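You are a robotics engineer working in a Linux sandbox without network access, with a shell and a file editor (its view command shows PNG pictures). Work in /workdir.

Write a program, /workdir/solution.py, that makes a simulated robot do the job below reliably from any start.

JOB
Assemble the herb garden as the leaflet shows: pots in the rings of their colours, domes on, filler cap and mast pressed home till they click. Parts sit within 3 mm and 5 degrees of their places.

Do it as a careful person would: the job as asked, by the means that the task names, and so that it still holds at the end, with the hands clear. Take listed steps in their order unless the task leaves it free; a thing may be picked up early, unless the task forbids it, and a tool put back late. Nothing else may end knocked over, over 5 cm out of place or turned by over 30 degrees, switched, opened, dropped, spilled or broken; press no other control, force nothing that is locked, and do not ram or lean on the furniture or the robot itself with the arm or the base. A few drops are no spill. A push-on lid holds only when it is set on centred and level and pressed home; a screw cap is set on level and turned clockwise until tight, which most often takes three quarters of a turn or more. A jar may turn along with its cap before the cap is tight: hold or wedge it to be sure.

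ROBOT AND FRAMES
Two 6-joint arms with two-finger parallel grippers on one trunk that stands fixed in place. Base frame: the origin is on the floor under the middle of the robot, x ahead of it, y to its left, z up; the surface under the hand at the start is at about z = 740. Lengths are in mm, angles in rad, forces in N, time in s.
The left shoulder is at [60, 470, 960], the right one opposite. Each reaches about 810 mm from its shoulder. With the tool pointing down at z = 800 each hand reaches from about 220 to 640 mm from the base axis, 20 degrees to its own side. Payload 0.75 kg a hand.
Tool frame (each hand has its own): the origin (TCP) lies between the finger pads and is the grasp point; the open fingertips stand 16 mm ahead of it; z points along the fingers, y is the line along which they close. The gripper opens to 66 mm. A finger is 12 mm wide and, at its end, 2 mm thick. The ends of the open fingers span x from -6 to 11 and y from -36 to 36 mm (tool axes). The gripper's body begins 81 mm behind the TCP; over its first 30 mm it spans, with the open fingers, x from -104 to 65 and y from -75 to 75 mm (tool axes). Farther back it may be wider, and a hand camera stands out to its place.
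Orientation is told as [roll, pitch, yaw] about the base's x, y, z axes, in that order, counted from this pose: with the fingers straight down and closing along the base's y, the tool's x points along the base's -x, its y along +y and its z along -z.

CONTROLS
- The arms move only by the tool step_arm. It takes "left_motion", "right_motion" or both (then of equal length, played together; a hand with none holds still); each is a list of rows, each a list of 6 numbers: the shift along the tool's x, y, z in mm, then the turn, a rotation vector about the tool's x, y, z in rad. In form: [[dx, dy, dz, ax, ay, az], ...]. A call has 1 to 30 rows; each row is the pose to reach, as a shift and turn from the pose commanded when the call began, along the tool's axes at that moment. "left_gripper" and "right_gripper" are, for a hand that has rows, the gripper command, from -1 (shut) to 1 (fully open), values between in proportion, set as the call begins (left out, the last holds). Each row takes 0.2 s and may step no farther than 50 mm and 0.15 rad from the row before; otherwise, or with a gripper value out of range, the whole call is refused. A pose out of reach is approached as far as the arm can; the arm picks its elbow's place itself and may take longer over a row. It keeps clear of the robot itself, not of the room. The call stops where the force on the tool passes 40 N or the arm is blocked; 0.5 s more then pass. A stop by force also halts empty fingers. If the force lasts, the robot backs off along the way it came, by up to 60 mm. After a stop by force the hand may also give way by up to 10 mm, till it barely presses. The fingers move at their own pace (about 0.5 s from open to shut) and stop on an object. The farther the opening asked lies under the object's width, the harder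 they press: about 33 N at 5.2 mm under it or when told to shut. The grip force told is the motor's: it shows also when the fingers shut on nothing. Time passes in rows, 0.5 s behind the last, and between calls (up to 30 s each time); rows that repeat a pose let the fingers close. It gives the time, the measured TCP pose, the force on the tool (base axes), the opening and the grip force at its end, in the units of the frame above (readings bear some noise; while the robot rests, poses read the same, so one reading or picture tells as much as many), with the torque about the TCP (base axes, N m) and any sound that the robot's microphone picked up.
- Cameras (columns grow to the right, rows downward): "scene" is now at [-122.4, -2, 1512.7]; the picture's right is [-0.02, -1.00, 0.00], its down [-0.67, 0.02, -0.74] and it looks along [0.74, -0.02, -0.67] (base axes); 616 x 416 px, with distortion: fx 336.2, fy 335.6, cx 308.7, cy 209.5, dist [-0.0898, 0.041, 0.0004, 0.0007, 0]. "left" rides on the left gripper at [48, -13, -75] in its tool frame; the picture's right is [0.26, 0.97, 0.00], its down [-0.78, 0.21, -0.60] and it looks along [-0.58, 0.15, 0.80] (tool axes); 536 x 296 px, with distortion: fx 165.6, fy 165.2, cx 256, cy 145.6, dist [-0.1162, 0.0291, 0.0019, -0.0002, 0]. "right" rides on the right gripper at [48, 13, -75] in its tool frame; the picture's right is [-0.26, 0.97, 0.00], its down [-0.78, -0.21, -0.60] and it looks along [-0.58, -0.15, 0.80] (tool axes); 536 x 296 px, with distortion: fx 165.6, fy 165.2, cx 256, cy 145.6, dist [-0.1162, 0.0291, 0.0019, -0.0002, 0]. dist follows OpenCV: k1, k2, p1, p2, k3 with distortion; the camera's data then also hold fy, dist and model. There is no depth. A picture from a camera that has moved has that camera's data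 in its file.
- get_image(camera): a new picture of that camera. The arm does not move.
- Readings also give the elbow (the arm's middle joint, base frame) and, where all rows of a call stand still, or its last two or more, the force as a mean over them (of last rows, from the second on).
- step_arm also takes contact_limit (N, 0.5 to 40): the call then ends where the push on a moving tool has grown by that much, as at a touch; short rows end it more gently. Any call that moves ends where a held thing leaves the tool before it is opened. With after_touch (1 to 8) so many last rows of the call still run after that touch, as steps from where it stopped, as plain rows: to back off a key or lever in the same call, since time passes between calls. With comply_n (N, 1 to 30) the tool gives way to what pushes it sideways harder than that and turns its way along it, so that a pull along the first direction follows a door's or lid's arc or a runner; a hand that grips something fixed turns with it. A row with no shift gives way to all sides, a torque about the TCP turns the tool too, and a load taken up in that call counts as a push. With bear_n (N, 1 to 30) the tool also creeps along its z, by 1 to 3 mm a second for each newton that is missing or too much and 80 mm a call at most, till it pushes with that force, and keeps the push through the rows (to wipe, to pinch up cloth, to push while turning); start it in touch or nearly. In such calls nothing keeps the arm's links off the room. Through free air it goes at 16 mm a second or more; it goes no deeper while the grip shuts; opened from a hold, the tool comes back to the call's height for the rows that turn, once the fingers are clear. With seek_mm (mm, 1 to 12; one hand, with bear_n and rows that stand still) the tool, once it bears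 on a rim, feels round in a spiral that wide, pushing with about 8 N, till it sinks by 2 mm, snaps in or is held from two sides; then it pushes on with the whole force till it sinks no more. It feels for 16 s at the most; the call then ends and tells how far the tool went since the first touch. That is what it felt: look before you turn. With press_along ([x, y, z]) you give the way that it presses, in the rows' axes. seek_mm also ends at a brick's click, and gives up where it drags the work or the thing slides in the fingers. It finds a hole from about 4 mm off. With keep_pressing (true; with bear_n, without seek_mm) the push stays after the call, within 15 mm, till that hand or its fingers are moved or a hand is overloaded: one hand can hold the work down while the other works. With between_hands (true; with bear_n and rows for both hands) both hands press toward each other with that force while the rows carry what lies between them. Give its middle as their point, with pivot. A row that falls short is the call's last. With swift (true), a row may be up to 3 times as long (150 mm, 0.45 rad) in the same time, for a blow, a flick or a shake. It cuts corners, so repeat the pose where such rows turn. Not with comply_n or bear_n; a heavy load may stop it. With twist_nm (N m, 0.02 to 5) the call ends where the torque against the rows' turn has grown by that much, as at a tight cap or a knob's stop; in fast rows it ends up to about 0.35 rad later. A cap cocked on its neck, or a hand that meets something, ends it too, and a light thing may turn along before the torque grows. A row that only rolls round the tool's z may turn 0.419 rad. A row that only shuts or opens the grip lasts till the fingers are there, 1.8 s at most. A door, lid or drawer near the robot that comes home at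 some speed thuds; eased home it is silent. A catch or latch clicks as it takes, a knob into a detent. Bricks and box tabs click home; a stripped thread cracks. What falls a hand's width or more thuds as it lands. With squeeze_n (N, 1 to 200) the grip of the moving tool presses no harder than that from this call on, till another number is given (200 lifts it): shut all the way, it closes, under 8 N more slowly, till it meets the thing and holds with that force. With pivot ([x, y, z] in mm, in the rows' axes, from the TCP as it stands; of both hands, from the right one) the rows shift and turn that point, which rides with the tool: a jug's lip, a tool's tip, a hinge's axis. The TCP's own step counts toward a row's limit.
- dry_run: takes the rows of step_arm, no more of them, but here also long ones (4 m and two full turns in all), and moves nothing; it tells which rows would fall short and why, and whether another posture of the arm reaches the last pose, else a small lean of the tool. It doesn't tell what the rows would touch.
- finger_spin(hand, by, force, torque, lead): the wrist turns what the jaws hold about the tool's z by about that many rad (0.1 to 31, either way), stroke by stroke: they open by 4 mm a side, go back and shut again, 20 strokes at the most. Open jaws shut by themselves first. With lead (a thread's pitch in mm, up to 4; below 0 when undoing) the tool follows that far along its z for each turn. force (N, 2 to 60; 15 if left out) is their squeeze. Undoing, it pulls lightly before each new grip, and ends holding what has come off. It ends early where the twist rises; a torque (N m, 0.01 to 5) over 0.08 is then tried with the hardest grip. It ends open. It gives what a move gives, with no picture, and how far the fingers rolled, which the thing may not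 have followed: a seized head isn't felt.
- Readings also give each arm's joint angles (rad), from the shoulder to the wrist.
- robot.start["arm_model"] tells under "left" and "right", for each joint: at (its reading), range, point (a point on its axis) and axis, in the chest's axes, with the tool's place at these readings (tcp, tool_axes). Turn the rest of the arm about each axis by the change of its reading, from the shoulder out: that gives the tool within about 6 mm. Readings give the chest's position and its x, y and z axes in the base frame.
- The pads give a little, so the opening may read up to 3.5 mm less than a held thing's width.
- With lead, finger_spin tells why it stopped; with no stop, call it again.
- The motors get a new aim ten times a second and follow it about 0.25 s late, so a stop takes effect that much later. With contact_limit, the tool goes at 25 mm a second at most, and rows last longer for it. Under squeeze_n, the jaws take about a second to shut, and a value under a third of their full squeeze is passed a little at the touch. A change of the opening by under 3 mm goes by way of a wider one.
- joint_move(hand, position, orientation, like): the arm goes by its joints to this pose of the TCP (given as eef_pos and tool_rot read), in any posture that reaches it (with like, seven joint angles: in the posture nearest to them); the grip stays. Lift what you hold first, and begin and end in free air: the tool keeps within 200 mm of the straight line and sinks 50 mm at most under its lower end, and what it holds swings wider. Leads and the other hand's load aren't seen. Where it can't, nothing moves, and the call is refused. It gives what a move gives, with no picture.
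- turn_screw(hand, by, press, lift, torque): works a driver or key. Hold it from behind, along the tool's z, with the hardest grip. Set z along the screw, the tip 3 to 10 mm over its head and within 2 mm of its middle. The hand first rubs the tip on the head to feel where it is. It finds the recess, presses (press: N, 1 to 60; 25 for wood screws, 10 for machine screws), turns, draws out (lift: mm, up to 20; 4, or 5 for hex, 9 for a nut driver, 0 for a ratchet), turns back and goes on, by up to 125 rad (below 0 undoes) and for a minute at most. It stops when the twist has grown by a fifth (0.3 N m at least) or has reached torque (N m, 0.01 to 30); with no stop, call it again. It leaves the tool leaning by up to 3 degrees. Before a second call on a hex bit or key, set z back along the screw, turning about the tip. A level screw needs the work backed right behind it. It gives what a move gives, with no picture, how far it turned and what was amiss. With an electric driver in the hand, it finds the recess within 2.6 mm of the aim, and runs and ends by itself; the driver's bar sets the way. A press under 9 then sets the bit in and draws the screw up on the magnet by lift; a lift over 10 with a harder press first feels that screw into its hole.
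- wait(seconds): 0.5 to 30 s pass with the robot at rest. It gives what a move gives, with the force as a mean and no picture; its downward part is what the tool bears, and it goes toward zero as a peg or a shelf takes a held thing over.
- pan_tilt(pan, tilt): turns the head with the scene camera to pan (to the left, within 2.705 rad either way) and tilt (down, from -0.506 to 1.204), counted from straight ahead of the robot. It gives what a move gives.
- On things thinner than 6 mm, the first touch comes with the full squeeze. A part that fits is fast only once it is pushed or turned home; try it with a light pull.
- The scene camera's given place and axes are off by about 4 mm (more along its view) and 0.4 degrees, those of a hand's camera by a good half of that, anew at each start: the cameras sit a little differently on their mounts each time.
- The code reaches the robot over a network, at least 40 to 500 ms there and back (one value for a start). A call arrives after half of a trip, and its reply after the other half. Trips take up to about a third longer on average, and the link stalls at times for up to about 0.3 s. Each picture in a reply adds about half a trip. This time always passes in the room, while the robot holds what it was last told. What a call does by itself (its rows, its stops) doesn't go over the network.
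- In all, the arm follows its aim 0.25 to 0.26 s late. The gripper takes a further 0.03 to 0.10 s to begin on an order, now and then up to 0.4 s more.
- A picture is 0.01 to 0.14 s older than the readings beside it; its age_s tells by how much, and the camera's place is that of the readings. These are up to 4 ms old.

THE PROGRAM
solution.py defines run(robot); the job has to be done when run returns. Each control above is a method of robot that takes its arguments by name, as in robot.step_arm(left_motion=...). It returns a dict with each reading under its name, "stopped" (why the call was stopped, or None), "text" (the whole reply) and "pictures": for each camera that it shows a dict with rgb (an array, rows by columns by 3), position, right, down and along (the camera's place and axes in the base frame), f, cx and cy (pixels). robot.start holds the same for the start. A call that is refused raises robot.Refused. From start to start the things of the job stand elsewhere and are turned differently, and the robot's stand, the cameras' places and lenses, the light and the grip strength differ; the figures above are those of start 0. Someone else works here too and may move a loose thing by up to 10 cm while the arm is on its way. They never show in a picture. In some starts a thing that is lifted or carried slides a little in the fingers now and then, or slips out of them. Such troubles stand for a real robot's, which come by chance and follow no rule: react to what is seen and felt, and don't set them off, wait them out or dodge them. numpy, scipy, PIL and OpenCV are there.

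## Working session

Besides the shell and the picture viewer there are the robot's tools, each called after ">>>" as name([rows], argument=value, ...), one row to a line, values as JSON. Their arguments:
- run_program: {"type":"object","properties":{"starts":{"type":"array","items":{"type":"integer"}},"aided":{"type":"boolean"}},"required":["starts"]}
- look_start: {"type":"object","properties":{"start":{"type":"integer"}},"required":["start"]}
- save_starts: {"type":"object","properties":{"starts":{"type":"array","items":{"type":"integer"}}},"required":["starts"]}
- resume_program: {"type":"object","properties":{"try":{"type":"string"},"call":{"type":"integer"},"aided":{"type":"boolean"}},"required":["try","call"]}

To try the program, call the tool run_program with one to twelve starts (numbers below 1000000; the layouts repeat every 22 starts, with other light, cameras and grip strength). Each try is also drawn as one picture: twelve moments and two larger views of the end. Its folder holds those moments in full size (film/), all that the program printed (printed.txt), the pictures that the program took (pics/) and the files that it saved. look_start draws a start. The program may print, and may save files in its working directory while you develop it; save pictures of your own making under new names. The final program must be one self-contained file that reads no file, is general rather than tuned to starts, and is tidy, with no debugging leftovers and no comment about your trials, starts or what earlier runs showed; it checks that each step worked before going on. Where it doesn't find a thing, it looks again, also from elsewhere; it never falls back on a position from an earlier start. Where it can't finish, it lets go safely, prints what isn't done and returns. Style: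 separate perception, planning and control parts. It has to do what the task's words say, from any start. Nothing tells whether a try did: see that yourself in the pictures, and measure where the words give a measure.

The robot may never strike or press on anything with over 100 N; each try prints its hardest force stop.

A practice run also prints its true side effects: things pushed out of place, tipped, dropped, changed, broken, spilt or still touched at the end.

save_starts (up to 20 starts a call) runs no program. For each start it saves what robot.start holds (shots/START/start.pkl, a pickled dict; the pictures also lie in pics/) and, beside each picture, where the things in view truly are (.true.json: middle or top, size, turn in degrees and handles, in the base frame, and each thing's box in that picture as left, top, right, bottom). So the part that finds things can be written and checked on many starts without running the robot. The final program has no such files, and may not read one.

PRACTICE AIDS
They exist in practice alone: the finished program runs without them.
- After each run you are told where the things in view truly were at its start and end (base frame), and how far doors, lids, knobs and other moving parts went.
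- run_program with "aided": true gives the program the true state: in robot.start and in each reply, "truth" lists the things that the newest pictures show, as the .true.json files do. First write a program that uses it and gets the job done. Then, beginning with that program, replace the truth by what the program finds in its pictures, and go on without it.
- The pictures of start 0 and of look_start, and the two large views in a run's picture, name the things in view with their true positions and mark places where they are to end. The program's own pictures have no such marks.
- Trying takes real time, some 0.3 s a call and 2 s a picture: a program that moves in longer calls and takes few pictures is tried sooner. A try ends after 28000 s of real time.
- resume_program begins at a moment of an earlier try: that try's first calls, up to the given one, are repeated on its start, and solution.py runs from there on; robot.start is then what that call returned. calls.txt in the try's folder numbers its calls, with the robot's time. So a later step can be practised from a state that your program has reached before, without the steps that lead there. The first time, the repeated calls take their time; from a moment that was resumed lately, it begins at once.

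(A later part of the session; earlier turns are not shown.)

```bash
cd /workdir; cat src/m_arm.py src/m_body.py
```

```text
# ======================================================================
# Control
# ======================================================================

class Setback(Exception):
    """A step did not go as planned."""


# A picture or a reading that makes no sense counts as a setback too.
SETBACKS = (Setback, ArithmeticError, LookupError, ValueError)


class Link:
    """Calls the robot's controls, hands the readings to the arms, and keeps the last sound that a catch made."""

    def __init__(self, robot):
        self.robot, self.start = robot, robot.start
        self.arms, self.catch = [], None

    def __call__(self, control, **arguments):
        try:
            reply = getattr(self.robot, control)(**arguments)
        except self.robot.Refused as refusal:
            raise Setback(f"{control} was refused: {refusal}") from None
        for sound in re.findall("snap|click|pop", str(reply.get("heard"))):
            self.catch = "open" if sound == "pop" else "shut"
        for arm in self.arms:
            if arm.side + "_eef_pos" in reply:
                arm.note(reply)
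        return reply


class Arm:
    """Moves one tool to true poses, making up for the joints' offsets, play and softness."""

    STIFFNESS = np.array([170.0, 280.0, 280.0, 85.0, 250.0, 12.0])
    TOUCH = 13.0

    def __init__(self, link, side):
        self.link, self.side = link, side
        self.home = leaning(SHOULDER[side] + (280, 0, 70), 0, 0)
        self.offsets = np.zeros(6)
        self.trim = np.zeros((2, 6))
        self.going = np.zeros(6)
        self.strain = np.zeros(6)
        self.cargo, self.held = None, None
        link.arms.append(self)
        self.note(link.start)
        self.command = self.read
        self.camera = HandCamera(link.start["pictures"][side], self.read, self.opening)

    @property
    def q(self):
        return self.read_q + self.offsets

    @property
    def tool(self):
        return chain(self.side, self.q)[0]

    def note(self, reply):
        side = self.side
        self.opening = reply[side + "_opening"]
        self.in_touch = norm(reply[side + "_contact_force"]) > self.TOUCH
        self.read_q = np.delete(reply[side + "_joint angles"], 2)
        turn = Rotation.from_euler("xyz", reply[side + "_tool_rot"]).as_matrix()
        self.note_pose(pose(reply[side + "_eef_pos"], turn @ FINGERS_DOWN))

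    def note_pose(self, read):
        """Refine the coarse joint readings by the finer reading of the tool's pose."""
        scale = np.array([1, 1, 1, 200, 200, 200.0])
        jacobian = arm_jacobian(self.side, self.read_q) * scale[:, None]
        miss = twist_between(chain(self.side, self.read_q)[0], read) * scale
        self.read_q = self.read_q + np.linalg.solve(jacobian.T @ jacobian + 100 * np.eye(6), jacobian.T @ miss)
        self.read = read

    def look(self):
        picture = self.link("get_image", camera=self.side)["pictures"][self.side]
        self.note_pose(self.camera.read_tool(picture))
        return self.camera.view(picture, self.tool, self.opening)

    def lead(self, q, going):
        """How far each joint's aim must lie ahead of it while it goes down (-1) or up (1)."""
        torque = gravity_torque(self.side, q)
        middle = np.array([0, -5, -6, 0, 0, 0]) - torque * (0, 2.9, 0, 10, 8, 10)
        play = np.array([2.5, 12 + 1.1 * torque[1], 7.3, 2.5, 3, 3])
        return (middle + going * play) / 1000 + self.trim.mean(0) + going * (self.trim[1] - self.trim[0]) / 2

    def rows(self, path, forces=0.0):
        """The poses to command so that the joints follow the path and the tool pushes with the forces."""
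        aims, before = [], self.q + self.strain
        for q, force in zip(path, np.broadcast_to(forces, (len(path), 3))):
            self.strain = arm_jacobian(self.side, q)[:3].T @ force / 1000 / self.STIFFNESS
            aim = q + self.strain
            self.going = np.clip(self.going + (aim - before) / 0.0008, -1, 1)
            aims.append(chain(self.side, aim - self.offsets + self.lead(q, self.going))[0])
            before = aim
        return aims

    def run(self, path, opening=None):
        play({self: self.rows(path)}, **({} if opening is None else self.fingers(opening)))

    def learn(self, wanted):
        """Adjust the leads by what the last free move fell short of the wanted joint angles."""
        if self.in_touch:
            return
        short = np.clip(wanted - self.q, -0.03, 0.03)
        share = np.array([1 - self.going, 1 + self.going]) / 2
        self.trim += short * (0.3 + 0.7 * share) * (0.4, 0.7, 0.5, 0.15, 0.2, 0.15)

    def miss(self, goal):
        twist = twist_between(self.tool, goal)
        return norm(twist[:3]) + 60 * norm(twist[3:])

    def trace(self, goals, step, spare):
        poses = [T for a, b in zip([self.tool] + goals, goals) for T in straight(a, b, step)]
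        return follow(self.side, self.q, poses, spare)

    def can_reach(self, goals):
        return self.trace(goals, 2.5, 0.3) is not None

    def way_through(self, goals, step):
        path = self.trace(goals, step, 0.0)
        if path is None:
            raise Setback(f"the {self.side} arm cannot reach there")
        return path

    def glide(self, *goals, step=25.0):
        """Go straight through the goals, which may lie in touch with something."""
        self.run(self.way_through(list(goals), step))

    def steer(self, *goals, step):
        """Go straight through goals in free air."""
        path = self.way_through(list(goals), step)
        self.run(path)
        self.learn(path[-1])

    def press(self, depth, newtons):
        """Go straight down, push, and ease off to a light touch that cannot pull on the work."""
        path = self.way_through([lifted(self.tool, -depth)], 2.0)
        way = self.rows(path, -Z)
        push = self.rows(path[-1:] * 6, -np.outer(np.linspace(2, newtons, 6), Z))
        play({self: way + push + push[-1:] * 3 + push[-2::-2]})
        self.strain = np.zeros(6)

    def fingers(self, opening):
        return {self.side + "_gripper": float(np.clip(opening / 33 - 1, -1, 1))}

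    def grip(self, opening):
        play({self: [self.command] * 2}, **self.fingers(opening))

    def release(self):
        self.grip(self.opening + 12)
        self.glide(drawn_in(self.side, backed(self.tool, 45), REACH), step=12)

    def park(self):
        self.link("joint_move", hand=self.side, position=self.home[:3, 3].tolist(), orientation=[0, 0, 0])
        self.command = self.home


def play(aims, **options):
    """Send each arm through its poses and let it settle; all lists are equally long."""
    arms = list(aims)
    frames, before = [], [arm.command for arm in arms]
    for frame in zip(*aims.values()):
        twists = [twist_between(a, b) for a, b in zip(before, frame)]
        count = 1 + int(max(max(norm(t[:3]) / 45, norm(t[3:]) / 0.14) for t in twists))
        frames += [[nudged(a, t * (k + 1) / count) for a, t in zip(before, twists)] for k in range(count)]
        before = frame
    frames.append(before)
    for first in range(0, len(frames), 30):
        chunk = frames[first:first + 30]
        for k, arm in enumerate(arms):
            local = [inv(arm.command) @ frame[k] for frame in chunk]
            options[arm.side + "_motion"] = [np.r_[T[:3, 3], rotvec(T[:3, :3])].tolist() for T in local]
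        reply = arms[0].link("step_arm", **options)
        cut_short = reply["stopped"] or "out of reach" in reply["text"]
        for arm, last in zip(arms, chunk[-1]):
            arm.command = arm.read if cut_short else last
        if cut_short:
            raise Setback(reply["stopped"] or "a pose was out of reach")


class Body:
    """Both arms and the head, with what they know of the table."""

    HEAD_POSES = ((0.0, 0.8), (-0.2, 0.7), (0.2, 0.9))
    CALIBRATION_POSES = ((0, 25, 0), (-25, 35, -35), (25, 35, 35), (10, 15, -40), (-10, 15, 40))

    def __init__(self, robot):
        self.link = Link(robot)
        self.arms = {side: Arm(self.link, side) for side in SHOULDER}
        self.layout = Layout()
        self.head, self.head_mount = None, np.eye(4)

    def other(self, arm):
        return self.arms["left" if arm.side == "right" else "right"]

    def hands(self, *without):
        """The hands and their loads as posed shapes."""
        arms = [arm for arm in self.arms.values() if arm not in without]
        return ([(hand_shape(arm.opening), arm.tool) for arm in arms]
                + [(SHAPES[arm.cargo], arm.tool @ arm.held) for arm in arms if arm.cargo])

    def room(self, arm, *without):
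        other = self.other(arm)
        return Room(self.layout.things(*without) + self.hands(arm), arm_balls(other.side, other.q, other.opening))

    def travel(self, arm, goal, opening=None):
        cargo = apply(arm.held, SHAPES[arm.cargo].hull_points()) if arm.cargo else None
        path = goal is not None and route(arm.side, arm.q, goal, self.room(arm), max(arm.opening, opening or 0), cargo)
        if not path:
            raise Setback(f"no clear way for the {arm.side} arm")
        arm.run(path, opening=opening)
        arm.learn(path[-1])

    def face(self, arm, target, distance, turn, lean):
        """Bring an empty hand's camera to a view of the target; turn and lean are in degrees."""
        self.travel(arm, best_viewpoint(arm.side, target, distance, turn * DEG, lean * DEG, self.room(arm)), 66)

    def go_home(self, arm):
        """Clear the scene camera's view; a held part stays upright."""
        if arm.cargo:
            turn = rot(-Z * bearing(arm.side, arm.tool[:3, 3]))
            self.travel(arm, pose(arm.home[:3, 3] + (90, 0, -40), turn @ arm.tool[:3, :3]))
        elif norm((arm.tool - arm.home)[:3, 3]) > 40:
            self.travel(arm, arm.home, opening=66)

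    def scene(self, head=HEAD_POSES[0]):
        if head != self.head:
            self.link("pan_tilt", pan=head[0], tilt=head[1])
            self.head = head
        picture = self.link("get_image", camera="scene")["pictures"]["scene"]
        return View(picture, View.camera_of(picture) @ self.head_mount)

    # ---- finding the things

    def other_views(self, by_hand):
        """Pictures of the table from more and more places, each with the hands that it may show."""
        for head in self.HEAD_POSES[1:2 if by_hand else 3]:
            yield self.scene(head), self.hands()
        for side, sign in (("right", -1), ("left", 1)) if by_hand else ():
            arm = self.arms[side]
            for x, y, turn in ((600, 330, 0), (420, 300, -25 * sign), (520, 60, 0)) if arm.cargo is None else ():
                with suppress(Setback):
                    self.face(arm, np.array([x, sign * y, TABLE_Z]), 330, turn, 20)
                    yield arm.look(), self.hands(arm)
            self.go_home(arm)

    def survey(self, suspects=(), by_hand=True):
        """Check that the things on the table are where they were; look for the others and for the suspects."""
        layout, view = self.layout, self.scene()
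        held = [arm.cargo for arm in self.arms.values()]
        on_table = [name for name in layout.where if layout.on_table(name) and name != "leaflet"]
        sought = [name for name in on_table if name in suspects or seems_moved(layout, view, self.hands(), name)]
        sought += [name for name in SHAPES if name not in [*layout.where, *held]]
        for name in set(sought) - {"trough"}:
            layout.where.pop(name, None)
        lost, views = sought, itertools.chain([(view, self.hands())], self.other_views(by_hand))
        while lost and (seen := next(views, None)):
            lost = search(layout, *seen, lost)
        for name in layout.handled.intersection(sought, layout.where):
            with suppress(Setback):
                self.inspect(name)
        for arm in self.arms.values():
            if arm.cargo is None:
                self.go_home(arm)
        if "trough" in lost and ("trough" not in on_table or seems_moved(layout, self.scene(), self.hands(), "trough")):
            raise Setback("the trough is not found")

    def inspect(self, name):
        """Take a close look at how a part lies that may have fallen."""
        arm = self.arms[PARTS[name].hand]
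        if arm.cargo is None:
            self.face(arm, SHAPES[name].middle(self.layout.where[name]), 220, 0, 25)
            search(self.layout, arm.look(), self.hands(arm), [name])

    def calibrate(self):
        """Find the joints' offsets and the head camera's error from views of the trough."""
        first = self.layout.where["trough"]
        calibration, middle = Calibration(first), apply(first, (0, 0, 50))
        for arm in self.arms.values():
            for least, (turn, lean, spin) in itertools.product((0.62, 0.5), self.CALIBRATION_POSES):
                if least < 0.6 and calibration.is_settled(arm.side):
                    break
                arm.offsets = calibration.offsets(arm.side)
                heading = bearing(arm.side, middle) + turn * DEG
                with suppress(Setback):
                    self.travel(arm, viewpoint(arm.side, middle, 240, heading, lean * DEG, spin * DEG))
                    view = arm.look()
                    fit = self.layout.fit(view, "trough", calibration.expected(arm.side, arm.read_q))
                    if fit.support > least:
                        calibration.add(arm.side, arm.read_q, view.tool, fit)
            self.go_home(arm)
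        for side, arm in self.arms.items():
            arm.offsets = calibration.offsets(side)
        view = self.scene()
        again = self.layout.fit(view, "trough", Fit(first, slack_of(3, 0.1, 0.1, 1)))
        if again.support < 0.42 or norm((again.T - first)[:3, 3]) > 4:
            raise Setback("the trough has been moved")
        if not all(map(calibration.is_settled, self.arms)):
            raise Setback("the hands' cameras do not make out the trough")
        correction = calibration.trough() @ inv(levelled(again.T, TABLE_Z))
        self.head_mount = self.head_mount @ inv(view.camera) @ correction @ view.camera
        self.layout.where = {name: correction @ T for name, T in self.layout.where.items()}

    # ---- a held part

    def check_hold(self, arm):
        """Find the held part again; gives how it has moved in the tool frame."""
        view, loose = arm.look(), slip_slack(arm.tool, arm.held)
        sliding = Fit(view.tool, loose).loosened(np.r_[0, 0, 7, 0, 0, 0][:, None]).slack
        lies = arm.tool @ arm.held
        over_pinch = apply(lies, SHAPES[arm.cargo].hull_points())[:, 2].max() - apply(arm.tool, PINCH)[2]
        sags = [sag for sag in (0, 14, 28, 42) if sag < max(over_pinch, 0) + 8]
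        found = self.layout.track(view, arm.cargo, Fit(lies), 0.4 * loose, sliding, sags=sags)
        before, arm.held = arm.held, arm.held if found is None else inv(arm.tool) @ found[0].T
        return arm.held @ inv(before)
```

```bash
cd /workdir; cat src/n_fitting.py src/e_layout.py; cat runs/035_start370/printed.txt
```

```text
PUSHES = (12, 12, 15, 15, 20, 25)


class Fitting:
    """Sets a held part on its seat, steering by the camera of this hand or of the other one."""

    UNSURE = slack_of(2.5, 2.0, 1.5, 1.5)
    DRIFT = slack_of(0.3, 0.6, 0.25, 0.25)

    def __init__(self, body, arm):
        self.body, self.layout, self.arm = body, body.layout, arm
        self.name, self.part = arm.cargo, PARTS[arm.cargo]
        self.eye = body.other(arm) if self.part.watch else arm
        self.posts = itertools.cycle(self.part.watch[1:] if self.part.watch else ())
        self.seat, self.held, self.slack = self.layout.seat(self.name), arm.held, self.UNSURE
        self.lip = self.part.corner[2] if self.part.corner else self.part.entry
        self.poise = max(4.0, self.lip / 5) if self.part.clicks else 1.0 if self.part.loose else 0.0

    def offset(self):
        """The part's pose, counted from its seat."""
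        return inv(self.seat) @ self.arm.tool @ self.held

    def height(self):
        return self.offset()[2, 3]

    def depth(self):
        return self.lip - self.height()

    def is_in(self):
        """Whether the part is too low to be resting on the rim of its seat."""
        return self.depth() > 4

    def stray(self, aim=(0, 0)):
        return norm(self.offset()[:2, 3] - aim)

    def tool_for(self, offset):
        return self.seat @ offset @ inv(self.held)

    def measure(self, touched=False):
        arm, part, watched = self.arm, self.part, self.eye is not self.arm
        if watched and touched:
            self.follow_slip()
        view, loose = self.eye.look(), slip_slack(arm.tool, self.held)
        hand = [(hand_shape(arm.opening), arm.tool)] if watched else []
        base = self.layout.sight(view, part.base, 3.0, hand + [(part.shape, arm.tool @ self.held)])
        if base is None:
            raise Setback(f"the {part.base} is not where it was")
        offset = self.offset()
        anchor = Fit(arm.tool @ self.held)
        if watched:
            anchor = base.carrying(part.seat @ offset, view.sight_slack(anchor.T[:3, 3]))
        slack = Fit(anchor.T, self.slack).loosened(0.4 * loose if touched else self.DRIFT).slack
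        found = self.layout.track(view, self.name, anchor, slack, loose, hand)
        if found is None:
            raise Setback(f"the {self.name} is not seen in the hand")
        fit, anchored = found
        self.slack, self.held = fit.slack, inv(arm.tool) @ fit.T
        self.seat = anchored @ inv(offset) if watched else base.T @ part.seat
        if not watched or tilt_of(inv(arm.held) @ self.held) > 6 * DEG:
            arm.held = self.held

    def measure_anew(self):
        """Measure from the watching hand's next viewpoint."""
        seat, (heading, lean) = self.layout.seat(self.name), next(self.posts)
        target = apply(seat, self.part.watch[0])
        self.body.face(self.eye, target, 200, heading + (yaw_of(seat) - bearing(self.eye.side, target)) / DEG, lean)
        self.measure()

    def follow_slip(self):
        """Let the holding hand's own camera tell whether the part has slid."""
        slip = self.body.check_hold(self.arm)
        if norm(apply(slip, PINCH) - PINCH) + 50 * norm(rotvec(slip[:3, :3])) > 4:
            self.held, self.slack = slip @ self.held, self.UNSURE

    def take_bearings(self):
        if self.part.watch:
            self.measure_anew()
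            self.measure_anew()
            self.follow_slip()
        else:
            self.measure()

    def line_up(self, aim):
        """Come down in steps until the part hangs straight over the aim (x and y from its seat)."""
        hover = self.part.entry + self.part.clear
        for step in range(10):
            goal = self.tool_for(pose((*aim, hover if step else hover + 6)))
            self.arm.steer(*([] if self.part.loose else [lifted(goal, 5)]), goal, step=8)
            self.measure()
            if self.is_in():
                return
            allowed = (1.4 if self.part.loose else 0.8) + 0.1 * step
            if self.height() < hover + 4 and self.stray(aim) < allowed:
                if self.part.watch and not self.part.corner:
                    self.measure_anew()
                if self.stray(aim) < allowed + 0.2:
                    return
        if self.stray(aim) > 3:
            raise Setback(f"the {self.name} does not line up with its seat")

    def tucking(self, aim, x, y):
        """The tool's poses that dip that corner into the hole, push it against the walls, and level the part there."""
        rise = min(10.0, abs(y) / 5)
        depth, inset, push = 2 + 0.6 * rise, 1.7 + 0.18 * rise, 1.7 + 0.13 * rise

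        def tipped(height, outward, share):
            corner = np.r_[(x, y) + outward * np.sign((x, y)) + share * aim, self.lip + height]
            tilt = rot(share * rise / 2 * np.array([-1 / y, 1 / x, 0]))
            return self.tool_for(pose(corner, tilt) @ pose((-x, -y, 0)))

        dipped = tipped(-depth, -inset, 1)
        return [tipped(3, -inset, 1), dipped, dipped, tipped(-depth, push, 1),
                tipped(-min(depth + 3, self.lip - 1), push, 0), tipped(self.poise - self.lip, 0, 0)]

    def lower(self, aim):
        """Lower the part into its seat; if it has corners, by the first of them that the arm can dip."""
        part, arm = self.part, self.arm
        for signs in itertools.product((1, -1), repeat=2) if part.corner else ():
            way = self.tucking(aim, *np.multiply(part.corner[:2], signs))
            if arm.can_reach(way):
                return arm.glide(*way, step=2.5)
        arm.glide(self.tool_for(pose((*aim, self.lip - 11) if part.watch else Z * self.poise)), step=4)

    def insert(self, aim):
        """Lower the part, and push it on the farther the surer it is in; tells whether it went in."""
        self.lower(aim)
        for extra in (0, 0, 0, 0) if self.part.clicks else (0, 3, 6, 9):
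            self.measure(touched=True)
            if self.height() < max(self.poise + 3.5, self.part.clicks * self.lip / 2):
                return True
            if not self.is_in():
                return False
            target = max(self.poise - extra, self.height() - 2.5 * self.depth())
            self.arm.glide(self.tool_for(pose(Z * target)), step=5)
        return self.depth() > self.lip / 3

    def centre(self):
        """Even out the play that a loose part has in its seat."""
        for step in range(12 if self.part.loose else 0):
            if self.stray() < 0.75 + 0.06 * step and self.height() < self.poise + 2:
                break
            self.arm.steer(self.tool_for(pose(Z * self.poise)), step=8)
            self.measure()

    def press_home(self):
        """Press until the catch clicks; between pushes, lift the part a little and set it straight."""
        for newtons in PUSHES:
            self.arm.press(max(self.height(), 0), newtons)
            if self.arm.link.catch == "shut":
                return
            self.measure(touched=True)
            self.arm.glide(self.tool_for(pose(Z * (max(self.height(), 0) + 3))), step=2)
            self.measure(touched=True)
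            self.centre()
        raise Setback(f"the {self.name} does not click")

    def seat_part(self):
        """Where the part does not go in, aim against the last miss, and later also a little to each side."""
        self.take_bearings()
        miss = np.zeros(2)
        for probe in ((0, 0), (0, 0), (0, 0), (1.2, 0), (0, 1.2), (-1.2, 0), (0, -1.2)):
            aim = probe - np.clip(0.3 * miss, -1, 1)
            self.line_up(aim)
            if self.insert(aim):
                self.centre()
                return self.press_home() if self.part.clicks else None
            miss = self.offset()[:2, 3] - aim
            self.arm.glide(lifted(self.arm.tool, max(self.part.entry + self.part.clear + 3 - self.height(), 4)), step=5)
            self.slack = Fit(self.seat, self.slack).loosened(0.5 * self.UNSURE).slack
        raise Setback(f"the {self.name} does not go in")


class Layout:
    """Where each thing is believed to be, which parts have been handled, and which are fitted."""

    TOOL_SLACK = slack_of(2.0, 2.0, 0.7, 0.7)
    PLAY = slack_of(0.7, 0.3, 0.3, 0.3)

    def __init__(self):
        self.where = {}
        self.handled = set()
        self.fitted = []

    def things(self, *without):
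        return [(SHAPES[name], T) for name, T in self.where.items() if name not in without]

    def seat(self, name):
        return self.where[PARTS[name].base] @ PARTS[name].seat

    def on_table(self, name):
        return name in self.where and SHAPES[name].lowest(self.where[name]) < TABLE_Z + 9

    def put(self, name, T):
        """Note a thing's pose; the fitted parts move with the trough."""
        if name == "trough":
            for rider in self.fitted:
                self.where[rider] = T @ inv(self.where[name]) @ self.where[rider]
        self.where[name] = T

    def correct(self, name, T):
        """Take over a sighting's place and heading; the thing rests as it did."""
        self.put(name, slid(self.where[name], T))

    def expected(self, view, name, doubt):
        return Fit(view.tool, self.TOOL_SLACK).carrying(inv(view.tool) @ self.where[name],
                                                        slack_of(doubt, 0.1, 0.1, doubt / 3))

    def fit(self, view, name, prior, screens=()):
        view.screens = self.things(name) + list(screens)
        return locate([view], SHAPES[name], prior)

    def sight(self, view, name, doubt=2.0, screens=()):
        """Find a thing in a hand's picture, with the help of what it sits on; doubt is in mm.

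        Gives None where the picture should show the thing plainly and does not.
        """
        base = self.sight(view, PARTS[name].base, doubt, screens) if name in self.fitted else None
        prior = base.carrying(PARTS[name].seat, self.PLAY) if base else self.expected(view, name, doubt)
        fit = self.fit(view, name, prior, screens)
        if fit.support > (0.33 if base else 0.45) and fit.count > 20:
            return fit
        is_hidden = len(Outline(view, SHAPES[name], prior.T)) < 70
        return prior if is_hidden and (base or name not in self.fitted) else None

    def track(self, view, name, anchor, slack, loose, screens=(), sags=(0,)):
        """Find a part within the slack of an anchor pose, or within the loose slack if it has tipped, slid or sagged.

        The anchor has a slack of its own and takes its share of what the picture shows.
        Gives the part's pose with its slack against the anchor, and the anchor's pose; or None.
        """
        fit = self.fit(view, name, anchor.loosened(slack), screens)
        if fit.support < 0.8:
            reach = anchor.loosened(loose).slack
            wide = [self.fit(view, name, Fit(lifted(anchor.T, -sag), reach), screens) for sag in sags]
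            best = max(wide, key=Fit.weight)
            if best.support > fit.support + 0.1 and best.weight() > 1.35 * fit.weight():
                fit, slack = self.fit(view, name, Fit(best.T, reach), screens), loose
        if fit.support < 0.35 or fit.count < 15:
            return None
        own = slack @ slack.T
        total = own + anchor.slack @ anchor.slack.T
        share, moved = own @ inv(total), twist_between(anchor.T, fit.T)
        remaining = own - share @ (total - fit.slack @ fit.slack.T) @ share.T
        return Fit(fit.T, np.linalg.cholesky(remaining), fit.support), nudged(anchor.T, moved - share @ moved)


def slip_slack(tool, held):
    """How a held part may shift between the flat pads: along them, and about the line they close on."""
    spread = np.kron(np.eye(2), tool[:3, :3]) @ np.diag([4, 0.3, 4, 0.4 * DEG, 7 * DEG, 0.4 * DEG])
    return Fit(tool @ pose(PINCH), spread).carrying(pose(-PINCH) @ held, slack_of(1.5, 1.5, 1.0, 1.0)).slack


def squared(held, grip):
    """A gripped part's pose in the tool once the pads have centred it and lined it up."""
    pinch = held @ grip @ pose(PINCH)
    return pose(pinch[:3, 3] * (1, 0, 1), turn_between(pinch[:3, 1], Y) @ pinch[:3, :3]) @ inv(grip @ pose(PINCH))
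mast, attempt 1: the mast does not click
mast, attempt 2: stopped in row 6 (right hand): the arm was blocked; the commanded pose is now the measured one
mast, attempt 3: stopped in row 7 (right hand): the arm was blocked; the commanded pose is now the measured one
mast, attempt 4: stopped in row 8 (right hand): the arm was blocked; the commanded pose is now the measured one
mast, attempt 5: stopped in row 6 (right hand): the arm was blocked; the commanded pose is now the measured one
mast, attempt 6: a pose was out of reach
Not done: mast, pressing mast, lamp, pressing lamp
```

View /workdir/runs/035_start370/film.png

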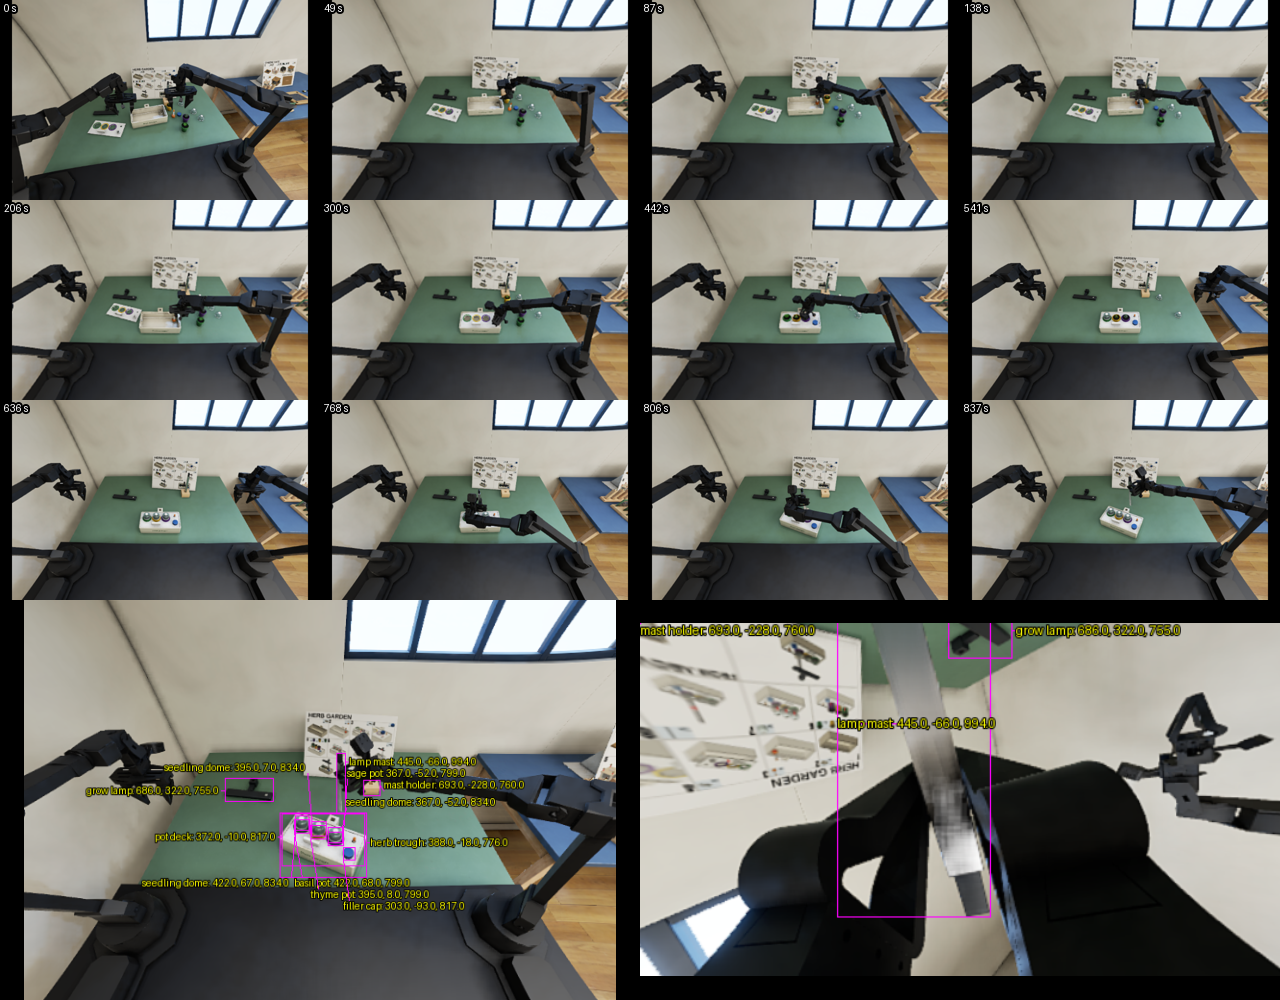

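```bash
cd /workdir; grep -n "mast" runs/035_start370/log.txt | head -5; awk '/== mast|mast/{f=1} f' runs/035_start370/log.txt | tail -n 130 | cut -c1-220
```

```text
3:cal [array([-0.68, -0.15, -0.07, 1.01, 2.34, -2.01]), array([-0.39, -0.43, 0.09, 2.19, 0.8 , 0.15])] trough 0.97/392 | trough 0.94/342 | trough 0.90/370 | trough 0.96/392 | trough 0.91/364 | trough 0.94/422 | trough 0.88/339 | trough 0.88/274 | trough 0.92/426 | trough 0.95/314 | trough 0.85/422 trough 4, deck 4, green pot 3, yellow pot 1, purple pot 2, float 1, cap 3, lamp 6, mast 41, green dome 2, yellow dome 2, purple dome 4
187:== mast: call 462, t=636
188:v213 close_in mast [1.71 0.36 0.43 0.13 0.25 0.25] lean 58 holder 0.51/38 | mast 0.90/67 | mast 0.94/100 | mast 0.95/99 | mast 0.90/91
189:v214 holds mast opening 15.0 tilt 0.1 slip [-0.6 -0.51 -0.05] 0.1 mast 0.95/83
190:v215 holds mast opening 15.0 tilt 0.2 slip [ 0.23 -0.01 0.22] 0.3 mast 0.91/77
v202 off [ 0.21 -0.64 27.21] rot [ 0.63 -0.02 -0.54] F [1.6, 1.1, 1.1] trough 1.00/184 | deck 0.92/68 | green dome 0.82/75 TRUE [-0.6 -0.15 26.8 ] tilt 0
v203 off [-0.66 2.21 18.87] rot [-0.01 -0.18 0.06] F [-3.5, -3.8, 0.9] trough 1.00/188 | deck 0.90/67 | green dome 0.84/77 TRUE [-1.6 2.85 17.8 ] tilt 0
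v204 off [-0.49 1.06 11.83] rot [ 0.12 -0.08 0.02] F [0.1, 1.0, 1.9] trough 0.98/184 | deck 0.93/65 | green dome 0.85/79 TRUE [-1.6 1.85 10.8 ] tilt 0
v205 off [-1.48 1.84 0.77] rot [ 0.78 -0.44 0.05] F [2.6, 6.1, 5.9] trough 0.93/182 | deck 0.88/61 | green dome 0.83/61 TRUE [-2.6 1.85 0.8 ] tilt 0
INSERT purple dome True
v206 off [0.35 0.68 1.11] rot [-0.04 0.03 0.07] F [-3.6, -5.3, 1.6] trough 0.93/187 | deck 0.86/58 | green dome 0.88/66 TRUE [-0.6 0.85 0.8 ] tilt 1
v207 seated [ 0.23 0.71 0.51 0.3 -0.19 -0. ] trough 0.95/223 | deck 0.88/79 | green dome 0.82/64
== mast: call 462, t=636
v213 close_in mast [1.71 0.36 0.43 0.13 0.25 0.25] lean 58 holder 0.51/38 | mast 0.90/67 | mast 0.94/100 | mast 0.95/99 | mast 0.90/91
v214 holds mast opening 15.0 tilt 0.1 slip [-0.6 -0.51 -0.05] 0.1 mast 0.95/83
v215 holds mast opening 15.0 tilt 0.2 slip [ 0.23 -0.01 0.22] 0.3 mast 0.91/77
v216 off [-1.28 -2.34 75.33] rot [0.71 0.76 2.09] F [2.1, 4.2, -1.4] trough 0.95/202 | mast 0.83/109 TRUE [-1. -2.5 72. ] tilt 0
v217 off [ 0.07 -2.41 76.2 ] rot [0.19 0.76 1.75] F [0.6, 2.4, -0.8] trough 0.96/189 | mast 0.94/162 TRUE [-1. -2.5 72. ] tilt 0
v218 holds mast opening 15.0 tilt 0.4 slip [ 0.07 -0.02 0.11] 0.3 mast 0.94/78
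v219 off [ 1.62 -0.66 64.8 ] rot [ 0.26 0.03 -0.37] F [0.3, -2.2, 0.9] trough 0.95/183 | mast 0.91/157 TRUE [ 1. -1.5 60. ] tilt 0
v220 off [-0.2 -1.53 56.98] rot [ 0.2 0.3 -0.32] F [0.1, 0.6, 1.1] trough 0.95/176 | mast 0.95/162 TRUE [-1. -2.5 53. ] tilt 0
v221 off [ 1.25 0.09 54.32] rot [-0.16 -0.12 -0.16] F [0.2, 0.5, 0.9] trough 0.94/175 | mast 0.95/161 TRUE [ 0. -1.5 50. ] tilt 1
v222 off [ 1.25 0.14 51.42] rot [-0.11 -0.16 -0.14] F [1.5, 3.4, -0.1] trough 0.96/176 | mast 0.94/159 TRUE [ 0. -1.5 46. ] tilt 1
v223 off [ 0.09 -0.11 53.88] rot [ 0.09 0.04 -0.16] F [0.8, 2.9, 0.1] trough 0.94/175 | mast 0.95/162 TRUE [-1. -1.5 49. ] tilt 1
v224 off [ 1.01 0.82 53.42] rot [-0.23 -0.37 0.62] F [0.4, 0.6, -0.7] trough 0.94/188 | mast 0.83/112 TRUE [-1. -1.5 48. ] tilt 1
v225 holds mast opening 14.9 tilt 0.4 slip [ 0.99 0.22 -1.09] 1.1 mast 0.96/81
v226 off [-0.15 0.14 42.84] rot [-0.15 0.42 0.93] F [-3.1, -4.9, -0.7] trough 0.93/184 | mast 0.93/126 TRUE [-1. -0.5 36. ] tilt 1
v227 holds mast opening 15.0 tilt 1.0 slip [ 0.5 0.15 -0.48] 1.2 mast 0.89/66
v228 off [-1.18 0.66 32.49] rot [-0.12 0.46 1.33] F [-1.5, -2.5, 1.0] trough 0.94/187 | mast 0.89/113 TRUE [-2. 0.5 25. ] tilt 1
v229 holds mast opening 15.1 tilt 3.3 slip [ 0.09 0.24 -1.03] 4.2 mast 0.84/57
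v230 off [-1.65 0.18 27.73] rot [0.67 1.9 1.67] F [-0.4, -1.3, 4.7] trough 0.94/187 | mast 0.87/110 TRUE [-3. 2.5 18. ] tilt 2
v231 holds mast opening 15.1 tilt 2.5 slip [-0.5 -0.33 0.79] 1.9 mast 0.92/66
v232 off [ 0.8 0.81 26.87] rot [-0.28 1.48 1.03] F [-0.7, -5.3, 6.5] trough 0.94/186 | mast 0.80/108 | mast 0.80/109 TRUE [-3. 1.5 17. ] tilt 2
INSERT mast True
PRESS 26.0 12 moved [ 3.32 1.62 -2.06] F [-7.7, -14.4, 13.1] open
v233 holds mast opening 15.6 tilt 4.4 slip [ 0.34 0.27 -1.66] 6.3 mast 0.93/67
v234 off [-0.12 0.75 25.24] rot [-0.22 2.81 1.69] F [-7.7, -14.4, 13.1] trough 0.96/188 | mast 0.77/107 | mast 0.78/108 TRUE [-4. 3.5 15. ] tilt 3
v235 holds mast opening 15.6 tilt 2.5 slip [-0.98 -0.18 0.3 ] 2.0 mast 0.66/46 | mast 0.91/67 | mast 0.81/60 | mast 0.64/49 | mast 0.59/51 | mast 0.92/68
v236 off [ 4.5 1.6 26.25] rot [-0.55 0.68 0.33] F [-2.2, -7.8, -1.6] trough 0.93/185 | mast 0.79/104 | mast 0.81/108 TRUE [-3. 0.5 15. ] tilt 2
PRESS 26.2 12 moved [ 3.41 1.97 -1.53] F [-5.4, -11.6, 14.1] open
v237 holds mast opening 15.8 tilt 5.1 slip [ 1.6 0.66 -2.22] 4.6 mast 0.81/50
v238 off [ 2.78 1.44 24.61] rot [-0.13 2.3 1.83] F [-5.4, -11.6, 14.1] trough 0.91/185 | mast 0.78/99 | mast 0.77/97 TRUE [-4. 3.5 14. ] tilt 3
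v239 holds mast opening 15.8 tilt 1.3 slip [-0.19 -0.45 0.84] 2.5 mast 0.87/65
v240 off [ 6.98 2.37 25.43] rot [-0.72 0.39 0.34] F [-2.4, -9.8, 0.1] trough 0.94/188 | mast 0.77/104 | mast 0.79/109 TRUE [-2. 0.5 14. ] tilt 1
PRESS 25.4 15 moved [ 4.55 0.96 -11.15] F [-1.9, -5.9, 9.1] open
v241 holds mast opening 15.8 tilt 1.7 slip [-1.61 0.33 -5.5 ] 1.1 mast 0.88/60
v242 off [ 7.24 1.64 18.29] rot [-0.63 1.75 1.23] F [-1.9, -5.9, 9.1] trough 0.92/184 | mast 0.77/102 | mast 0.76/100 TRUE [-3. 2.5 12. ] tilt 2
v243 holds mast opening 15.8 tilt 2.3 slip [ 1.37 0.15 -0.87] 0.9 mast 0.81/54
v244 off [ 9.29 2.04 19.88] rot [-0.4 1.15 -0.12] F [-3.1, -12.2, 1.3] trough 0.95/188 | mast 0.79/100 | mast 0.81/106 TRUE [-3. 1.5 12. ] tilt 2
PRESS 19.9 15 moved [ 2.9 0.9 -4.91] F [-6.4, -15.0, 10.1] open
v245 holds mast opening 15.8 tilt 2.2 slip [-0.2 0.05 -2.5 ] 1.7 mast 0.85/56
v246 off [ 8.52 1.91 16.89] rot [0.32 2.3 0.24] F [-6.4, -15.0, 10.1] trough 0.94/185 | mast 0.80/97 TRUE [-4. 2.5 10. ] tilt 3
v247 holds mast opening 16.1 tilt 4.8 slip [-0.03 0.78 -3.8 ] 1.5 mast 0.72/50 | mast 0.70/50 | mast 0.66/39 | mast 0.66/48 | mast 0.46/33
v248 off [10.09 1.93 18.92] rot [ 0.05 1.79 -0.9 ] F [-4.7, -17.9, 0.8] trough 0.96/189 | mast 0.80/105 TRUE [-3. 2.5 10. ] tilt 3
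PRESS 18.9 20 moved [ 1.84 -0.93 -5.39] F [-6.7, -10.3, 8.7] open
v249 holds mast opening 16.1 tilt 5.6 slip [-1.03 -7.48 -6.51] 4.5 mast 0.24/25 | mast 0.47/26 | mast 0.35/20 | mast 0.27/27 | mast 0.26/20 | mast 0.47/26
v250 off [11.86 1.46 15.44] rot [ 2.04 2.35 -0.96] F [-6.7, -10.3, 8.7] trough 0.90/184 | mast 0.88/105 TRUE [-3. 2.5 9. ] tilt 2
v251 holds mast opening 16.7 tilt 2.6 slip [-0.72 -0.32 -1.84] 1.0 mast 0.41/27 | mast 0.49/30 | mast 0.50/28 | mast 0.42/19 | mast 0.33/19
v252 off [ 8.59 2.03 16.15] rot [ 1.68 1.54 -1.75] F [0.4, -9.2, -0.4] trough 0.94/179 | mast 0.79/95 | mast 0.79/95 TRUE [-3.55 0.67 9. ] tilt 2
PRESS 16.1 25 moved [ 1.1 -0.94 -10.05] F [-3.5, -4.5, 7.0] open
v253 holds mast opening 16.8 tilt 2.9 slip [-1.32 1.67 -3.98] 1.3 mast 0.50/33 | mast 0.52/35 | mast 0.48/28 | mast 0.50/25 | mast 0.49/23
v254 off [7.48 0.55 9.16] rot [ 2.22 2.07 -1.65] F [-3.5, -4.5, 7.0] trough 0.91/144 | mast 0.88/102 TRUE [-2.52 1.63 7. ] tilt 2
v255 holds mast opening 17.1 tilt 4.9 slip [ 0.95 -0.76 1.85] 3.9 mast 0.54/34 | mast 0.53/35 | mast 0.55/34 | mast 0.54/30 | mast 0.46/21
v256 off [6.89 0.15 8.94] rot [ 2.81 2.02 -1.92] F [-5.1, -21.3, 2.0] trough 0.87/133 | mast 0.80/93 TRUE [-2.28 1.72 7. ] tilt 2
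mast, attempt 1: the mast does not click
SETBACK
v257 holds mast opening 17.3 tilt 4.0 slip [-0.2 0.31 -1.2 ] 0.8 mast 0.57/35 | mast 0.59/40 | mast 0.59/35 | mast 0.54/28 | mast 0.45/24
[553 step_arm] ['stops so far: 1', 'stopped in row 5 (right hand): the arm was blocked; the commanded pose is now the measured one']
While backing off: stopped in row 5 (right hand): the arm was blocked; the commanded pose is now the measured one
== mast1: call 553, t=768
v258 search ['trough', 'holder'] missing []
[555 step_arm] ['stops so far: 2', 'stopped in row 6 (right hand): the arm was blocked; the commanded pose is now the measured one']
mast, attempt 2: stopped in row 6 (right hand): the arm was blocked; the commanded pose is now the measured one
SETBACK
[556 wait] ['stops so far: 2']
[557 wait] ['stops so far: 2']
v259 holds mast opening 19.0 tilt 4.0 slip [ 1.47 -2.2 -0.15] 6.1 mast 0.36/17 | mast 0.37/18 | mast 0.34/14 | mast 0.20/17 | mast 0.22/15
[559 step_arm] ['stops so far: 2']
[560 step_arm] ['stops so far: 3', 'stopped in row 5 (right hand): the arm was blocked; the commanded pose is now the measured one']
While backing off: stopped in row 5 (right hand): the arm was blocked; the commanded pose is now the measured one
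== mast2: call 560, t=779
v260 search ['trough', 'holder'] missing []
[562 step_arm] ['stops so far: 4', 'stopped in row 7 (right hand): the arm was blocked; the commanded pose is now the measured one']
mast, attempt 3: stopped in row 7 (right hand): the arm was blocked; the commanded pose is now the measured one
SETBACK
[563 wait] ['stops so far: 4']
[564 wait] ['stops so far: 4']
v261 holds mast opening 19.8 tilt 10.8 slip [ 0. -0. -0.] 0.0 mast 0.06/6 | mast 0.22/20 | mast 0.20/18 | mast 0.20/14 | mast 0.18/13 | mast 0.30/32
[566 step_arm] ['stops so far: 4']
v262 holds mast opening 19.8 tilt 11.2 slip [ 0. -0. -0.] 0.0 mast 0.17/10 | mast 0.25/20 | mast 0.19/13 | mast 0.17/14 | mast 0.23/14
While backing off: no room to put the mast down
[568 step_arm] ['stops so far: 5', 'stopped in row 5 (right hand): the arm was blocked; the commanded pose is now the measured one']
While backing off: stopped in row 5 (right hand): the arm was blocked; the commanded pose is now the measured one
== mast3: call 568, t=791
v263 search ['trough', 'holder'] missing ['trough']
[570 pan_tilt] ['stops so far: 5']
v264 search ['trough'] missing []
[572 step_arm] ['stops so far: 6', 'stopped in row 8 (right hand): the arm was blocked; the commanded pose is now the measured one']
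mast, attempt 4: stopped in row 8 (right hand): the arm was blocked; the commanded pose is now the measured one
SETBACK
[573 wait] ['stops so far: 6']
[574 wait] ['stops so far: 6']
v265 holds mast opening 16.1 tilt 14.9 slip [ 0. -0. -0.] 0.0 mast 0.20/16 | mast 0.31/28 | mast 0.36/28 | mast 0.27/20 | mast 0.36/16 | mast 0.33/25
[576 step_arm] ['stops so far: 6']
[577 step_arm] ['stops so far: 7', 'stopped in row 4 (right hand): the arm was blocked; the commanded pose is now the measured one']
While backing off: stopped in row 4 (right hand): the arm was blocked; the commanded pose is now the measured one
== mast4: call 577, t=804
[578 pan_tilt] ['stops so far: 7']
v266 search ['trough', 'holder'] missing ['trough']
[580 pan_tilt] ['stops so far: 7']
v267 search ['trough'] missing ['trough']
[582 step_arm] ['stops so far: 8', 'stopped in row 6 (right hand): the arm was blocked; the commanded pose is now the measured one']
mast, attempt 5: stopped in row 6 (right hand): the arm was blocked; the commanded pose is now the measured one
SETBACK
[583 wait] ['stops so far: 8']
[584 wait] ['stops so far: 8']
v268 holds mast opening 16.3 tilt 13.6 slip [ 0. -0. -0.] 0.0 mast 0.27/10 | mast 0.29/11 | mast 0.24/8 | mast 0.33/19 | mast 0.36/19
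[586 step_arm] ['stops so far: 8']
[587 step_arm] ['stops so far: 8']
== mast5: call 587, t=821
[588 pan_tilt] ['stops so far: 8']
v269 search ['trough', 'holder'] missing []
[590 step_arm] ["right hand out of reach, approached as far as the arm can: row 25 (row 25: the arm can't take that pose from this posture; short by 17.0 mm and 0.07 rad)", 'stops so far: 8']
mast, attempt 6: a pose was out of reach
SETBACK
[591 wait] ['stops so far: 8']
[592 wait] ['stops so far: 8']
v270 holds mast opening 13.3 tilt 18.9 slip [ 0. -0. -0.] 0.0 mast 0.22/22 | mast 0.22/23 | mast 0.21/18 | mast 0.19/11 | mast 0.31/18
[594 step_arm] ['stops so far: 8']
v271 holds mast opening 13.3 tilt 19.8 slip [35.21 4.55 13.83] 2.7 mast 0.17/10 | mast 0.29/29 | mast 0.31/25 | mast 0.29/19 | mast 0.41/23 | mast 0.43/24
While backing off: no room to put the mast down
While backing off: no clear way for the right arm
Not done: mast, pressing mast, lamp, pressing lamp
{'float': '', 'deck': 'TRUE [-0.49 0.62 0. ] tilt 0', 'cap': 'TRUE [-0.1 1.16 0.2 ] tilt 0', 'green pot': 'TRUE [-0.91 -0.68 -0.5 ] tilt 0', 'yellow pot': 'TRUE [-1.12 0.21 -0.5 ] tilt 0', 'purple pot': 'TRUE [-0.91 0.19
real 677 s
```

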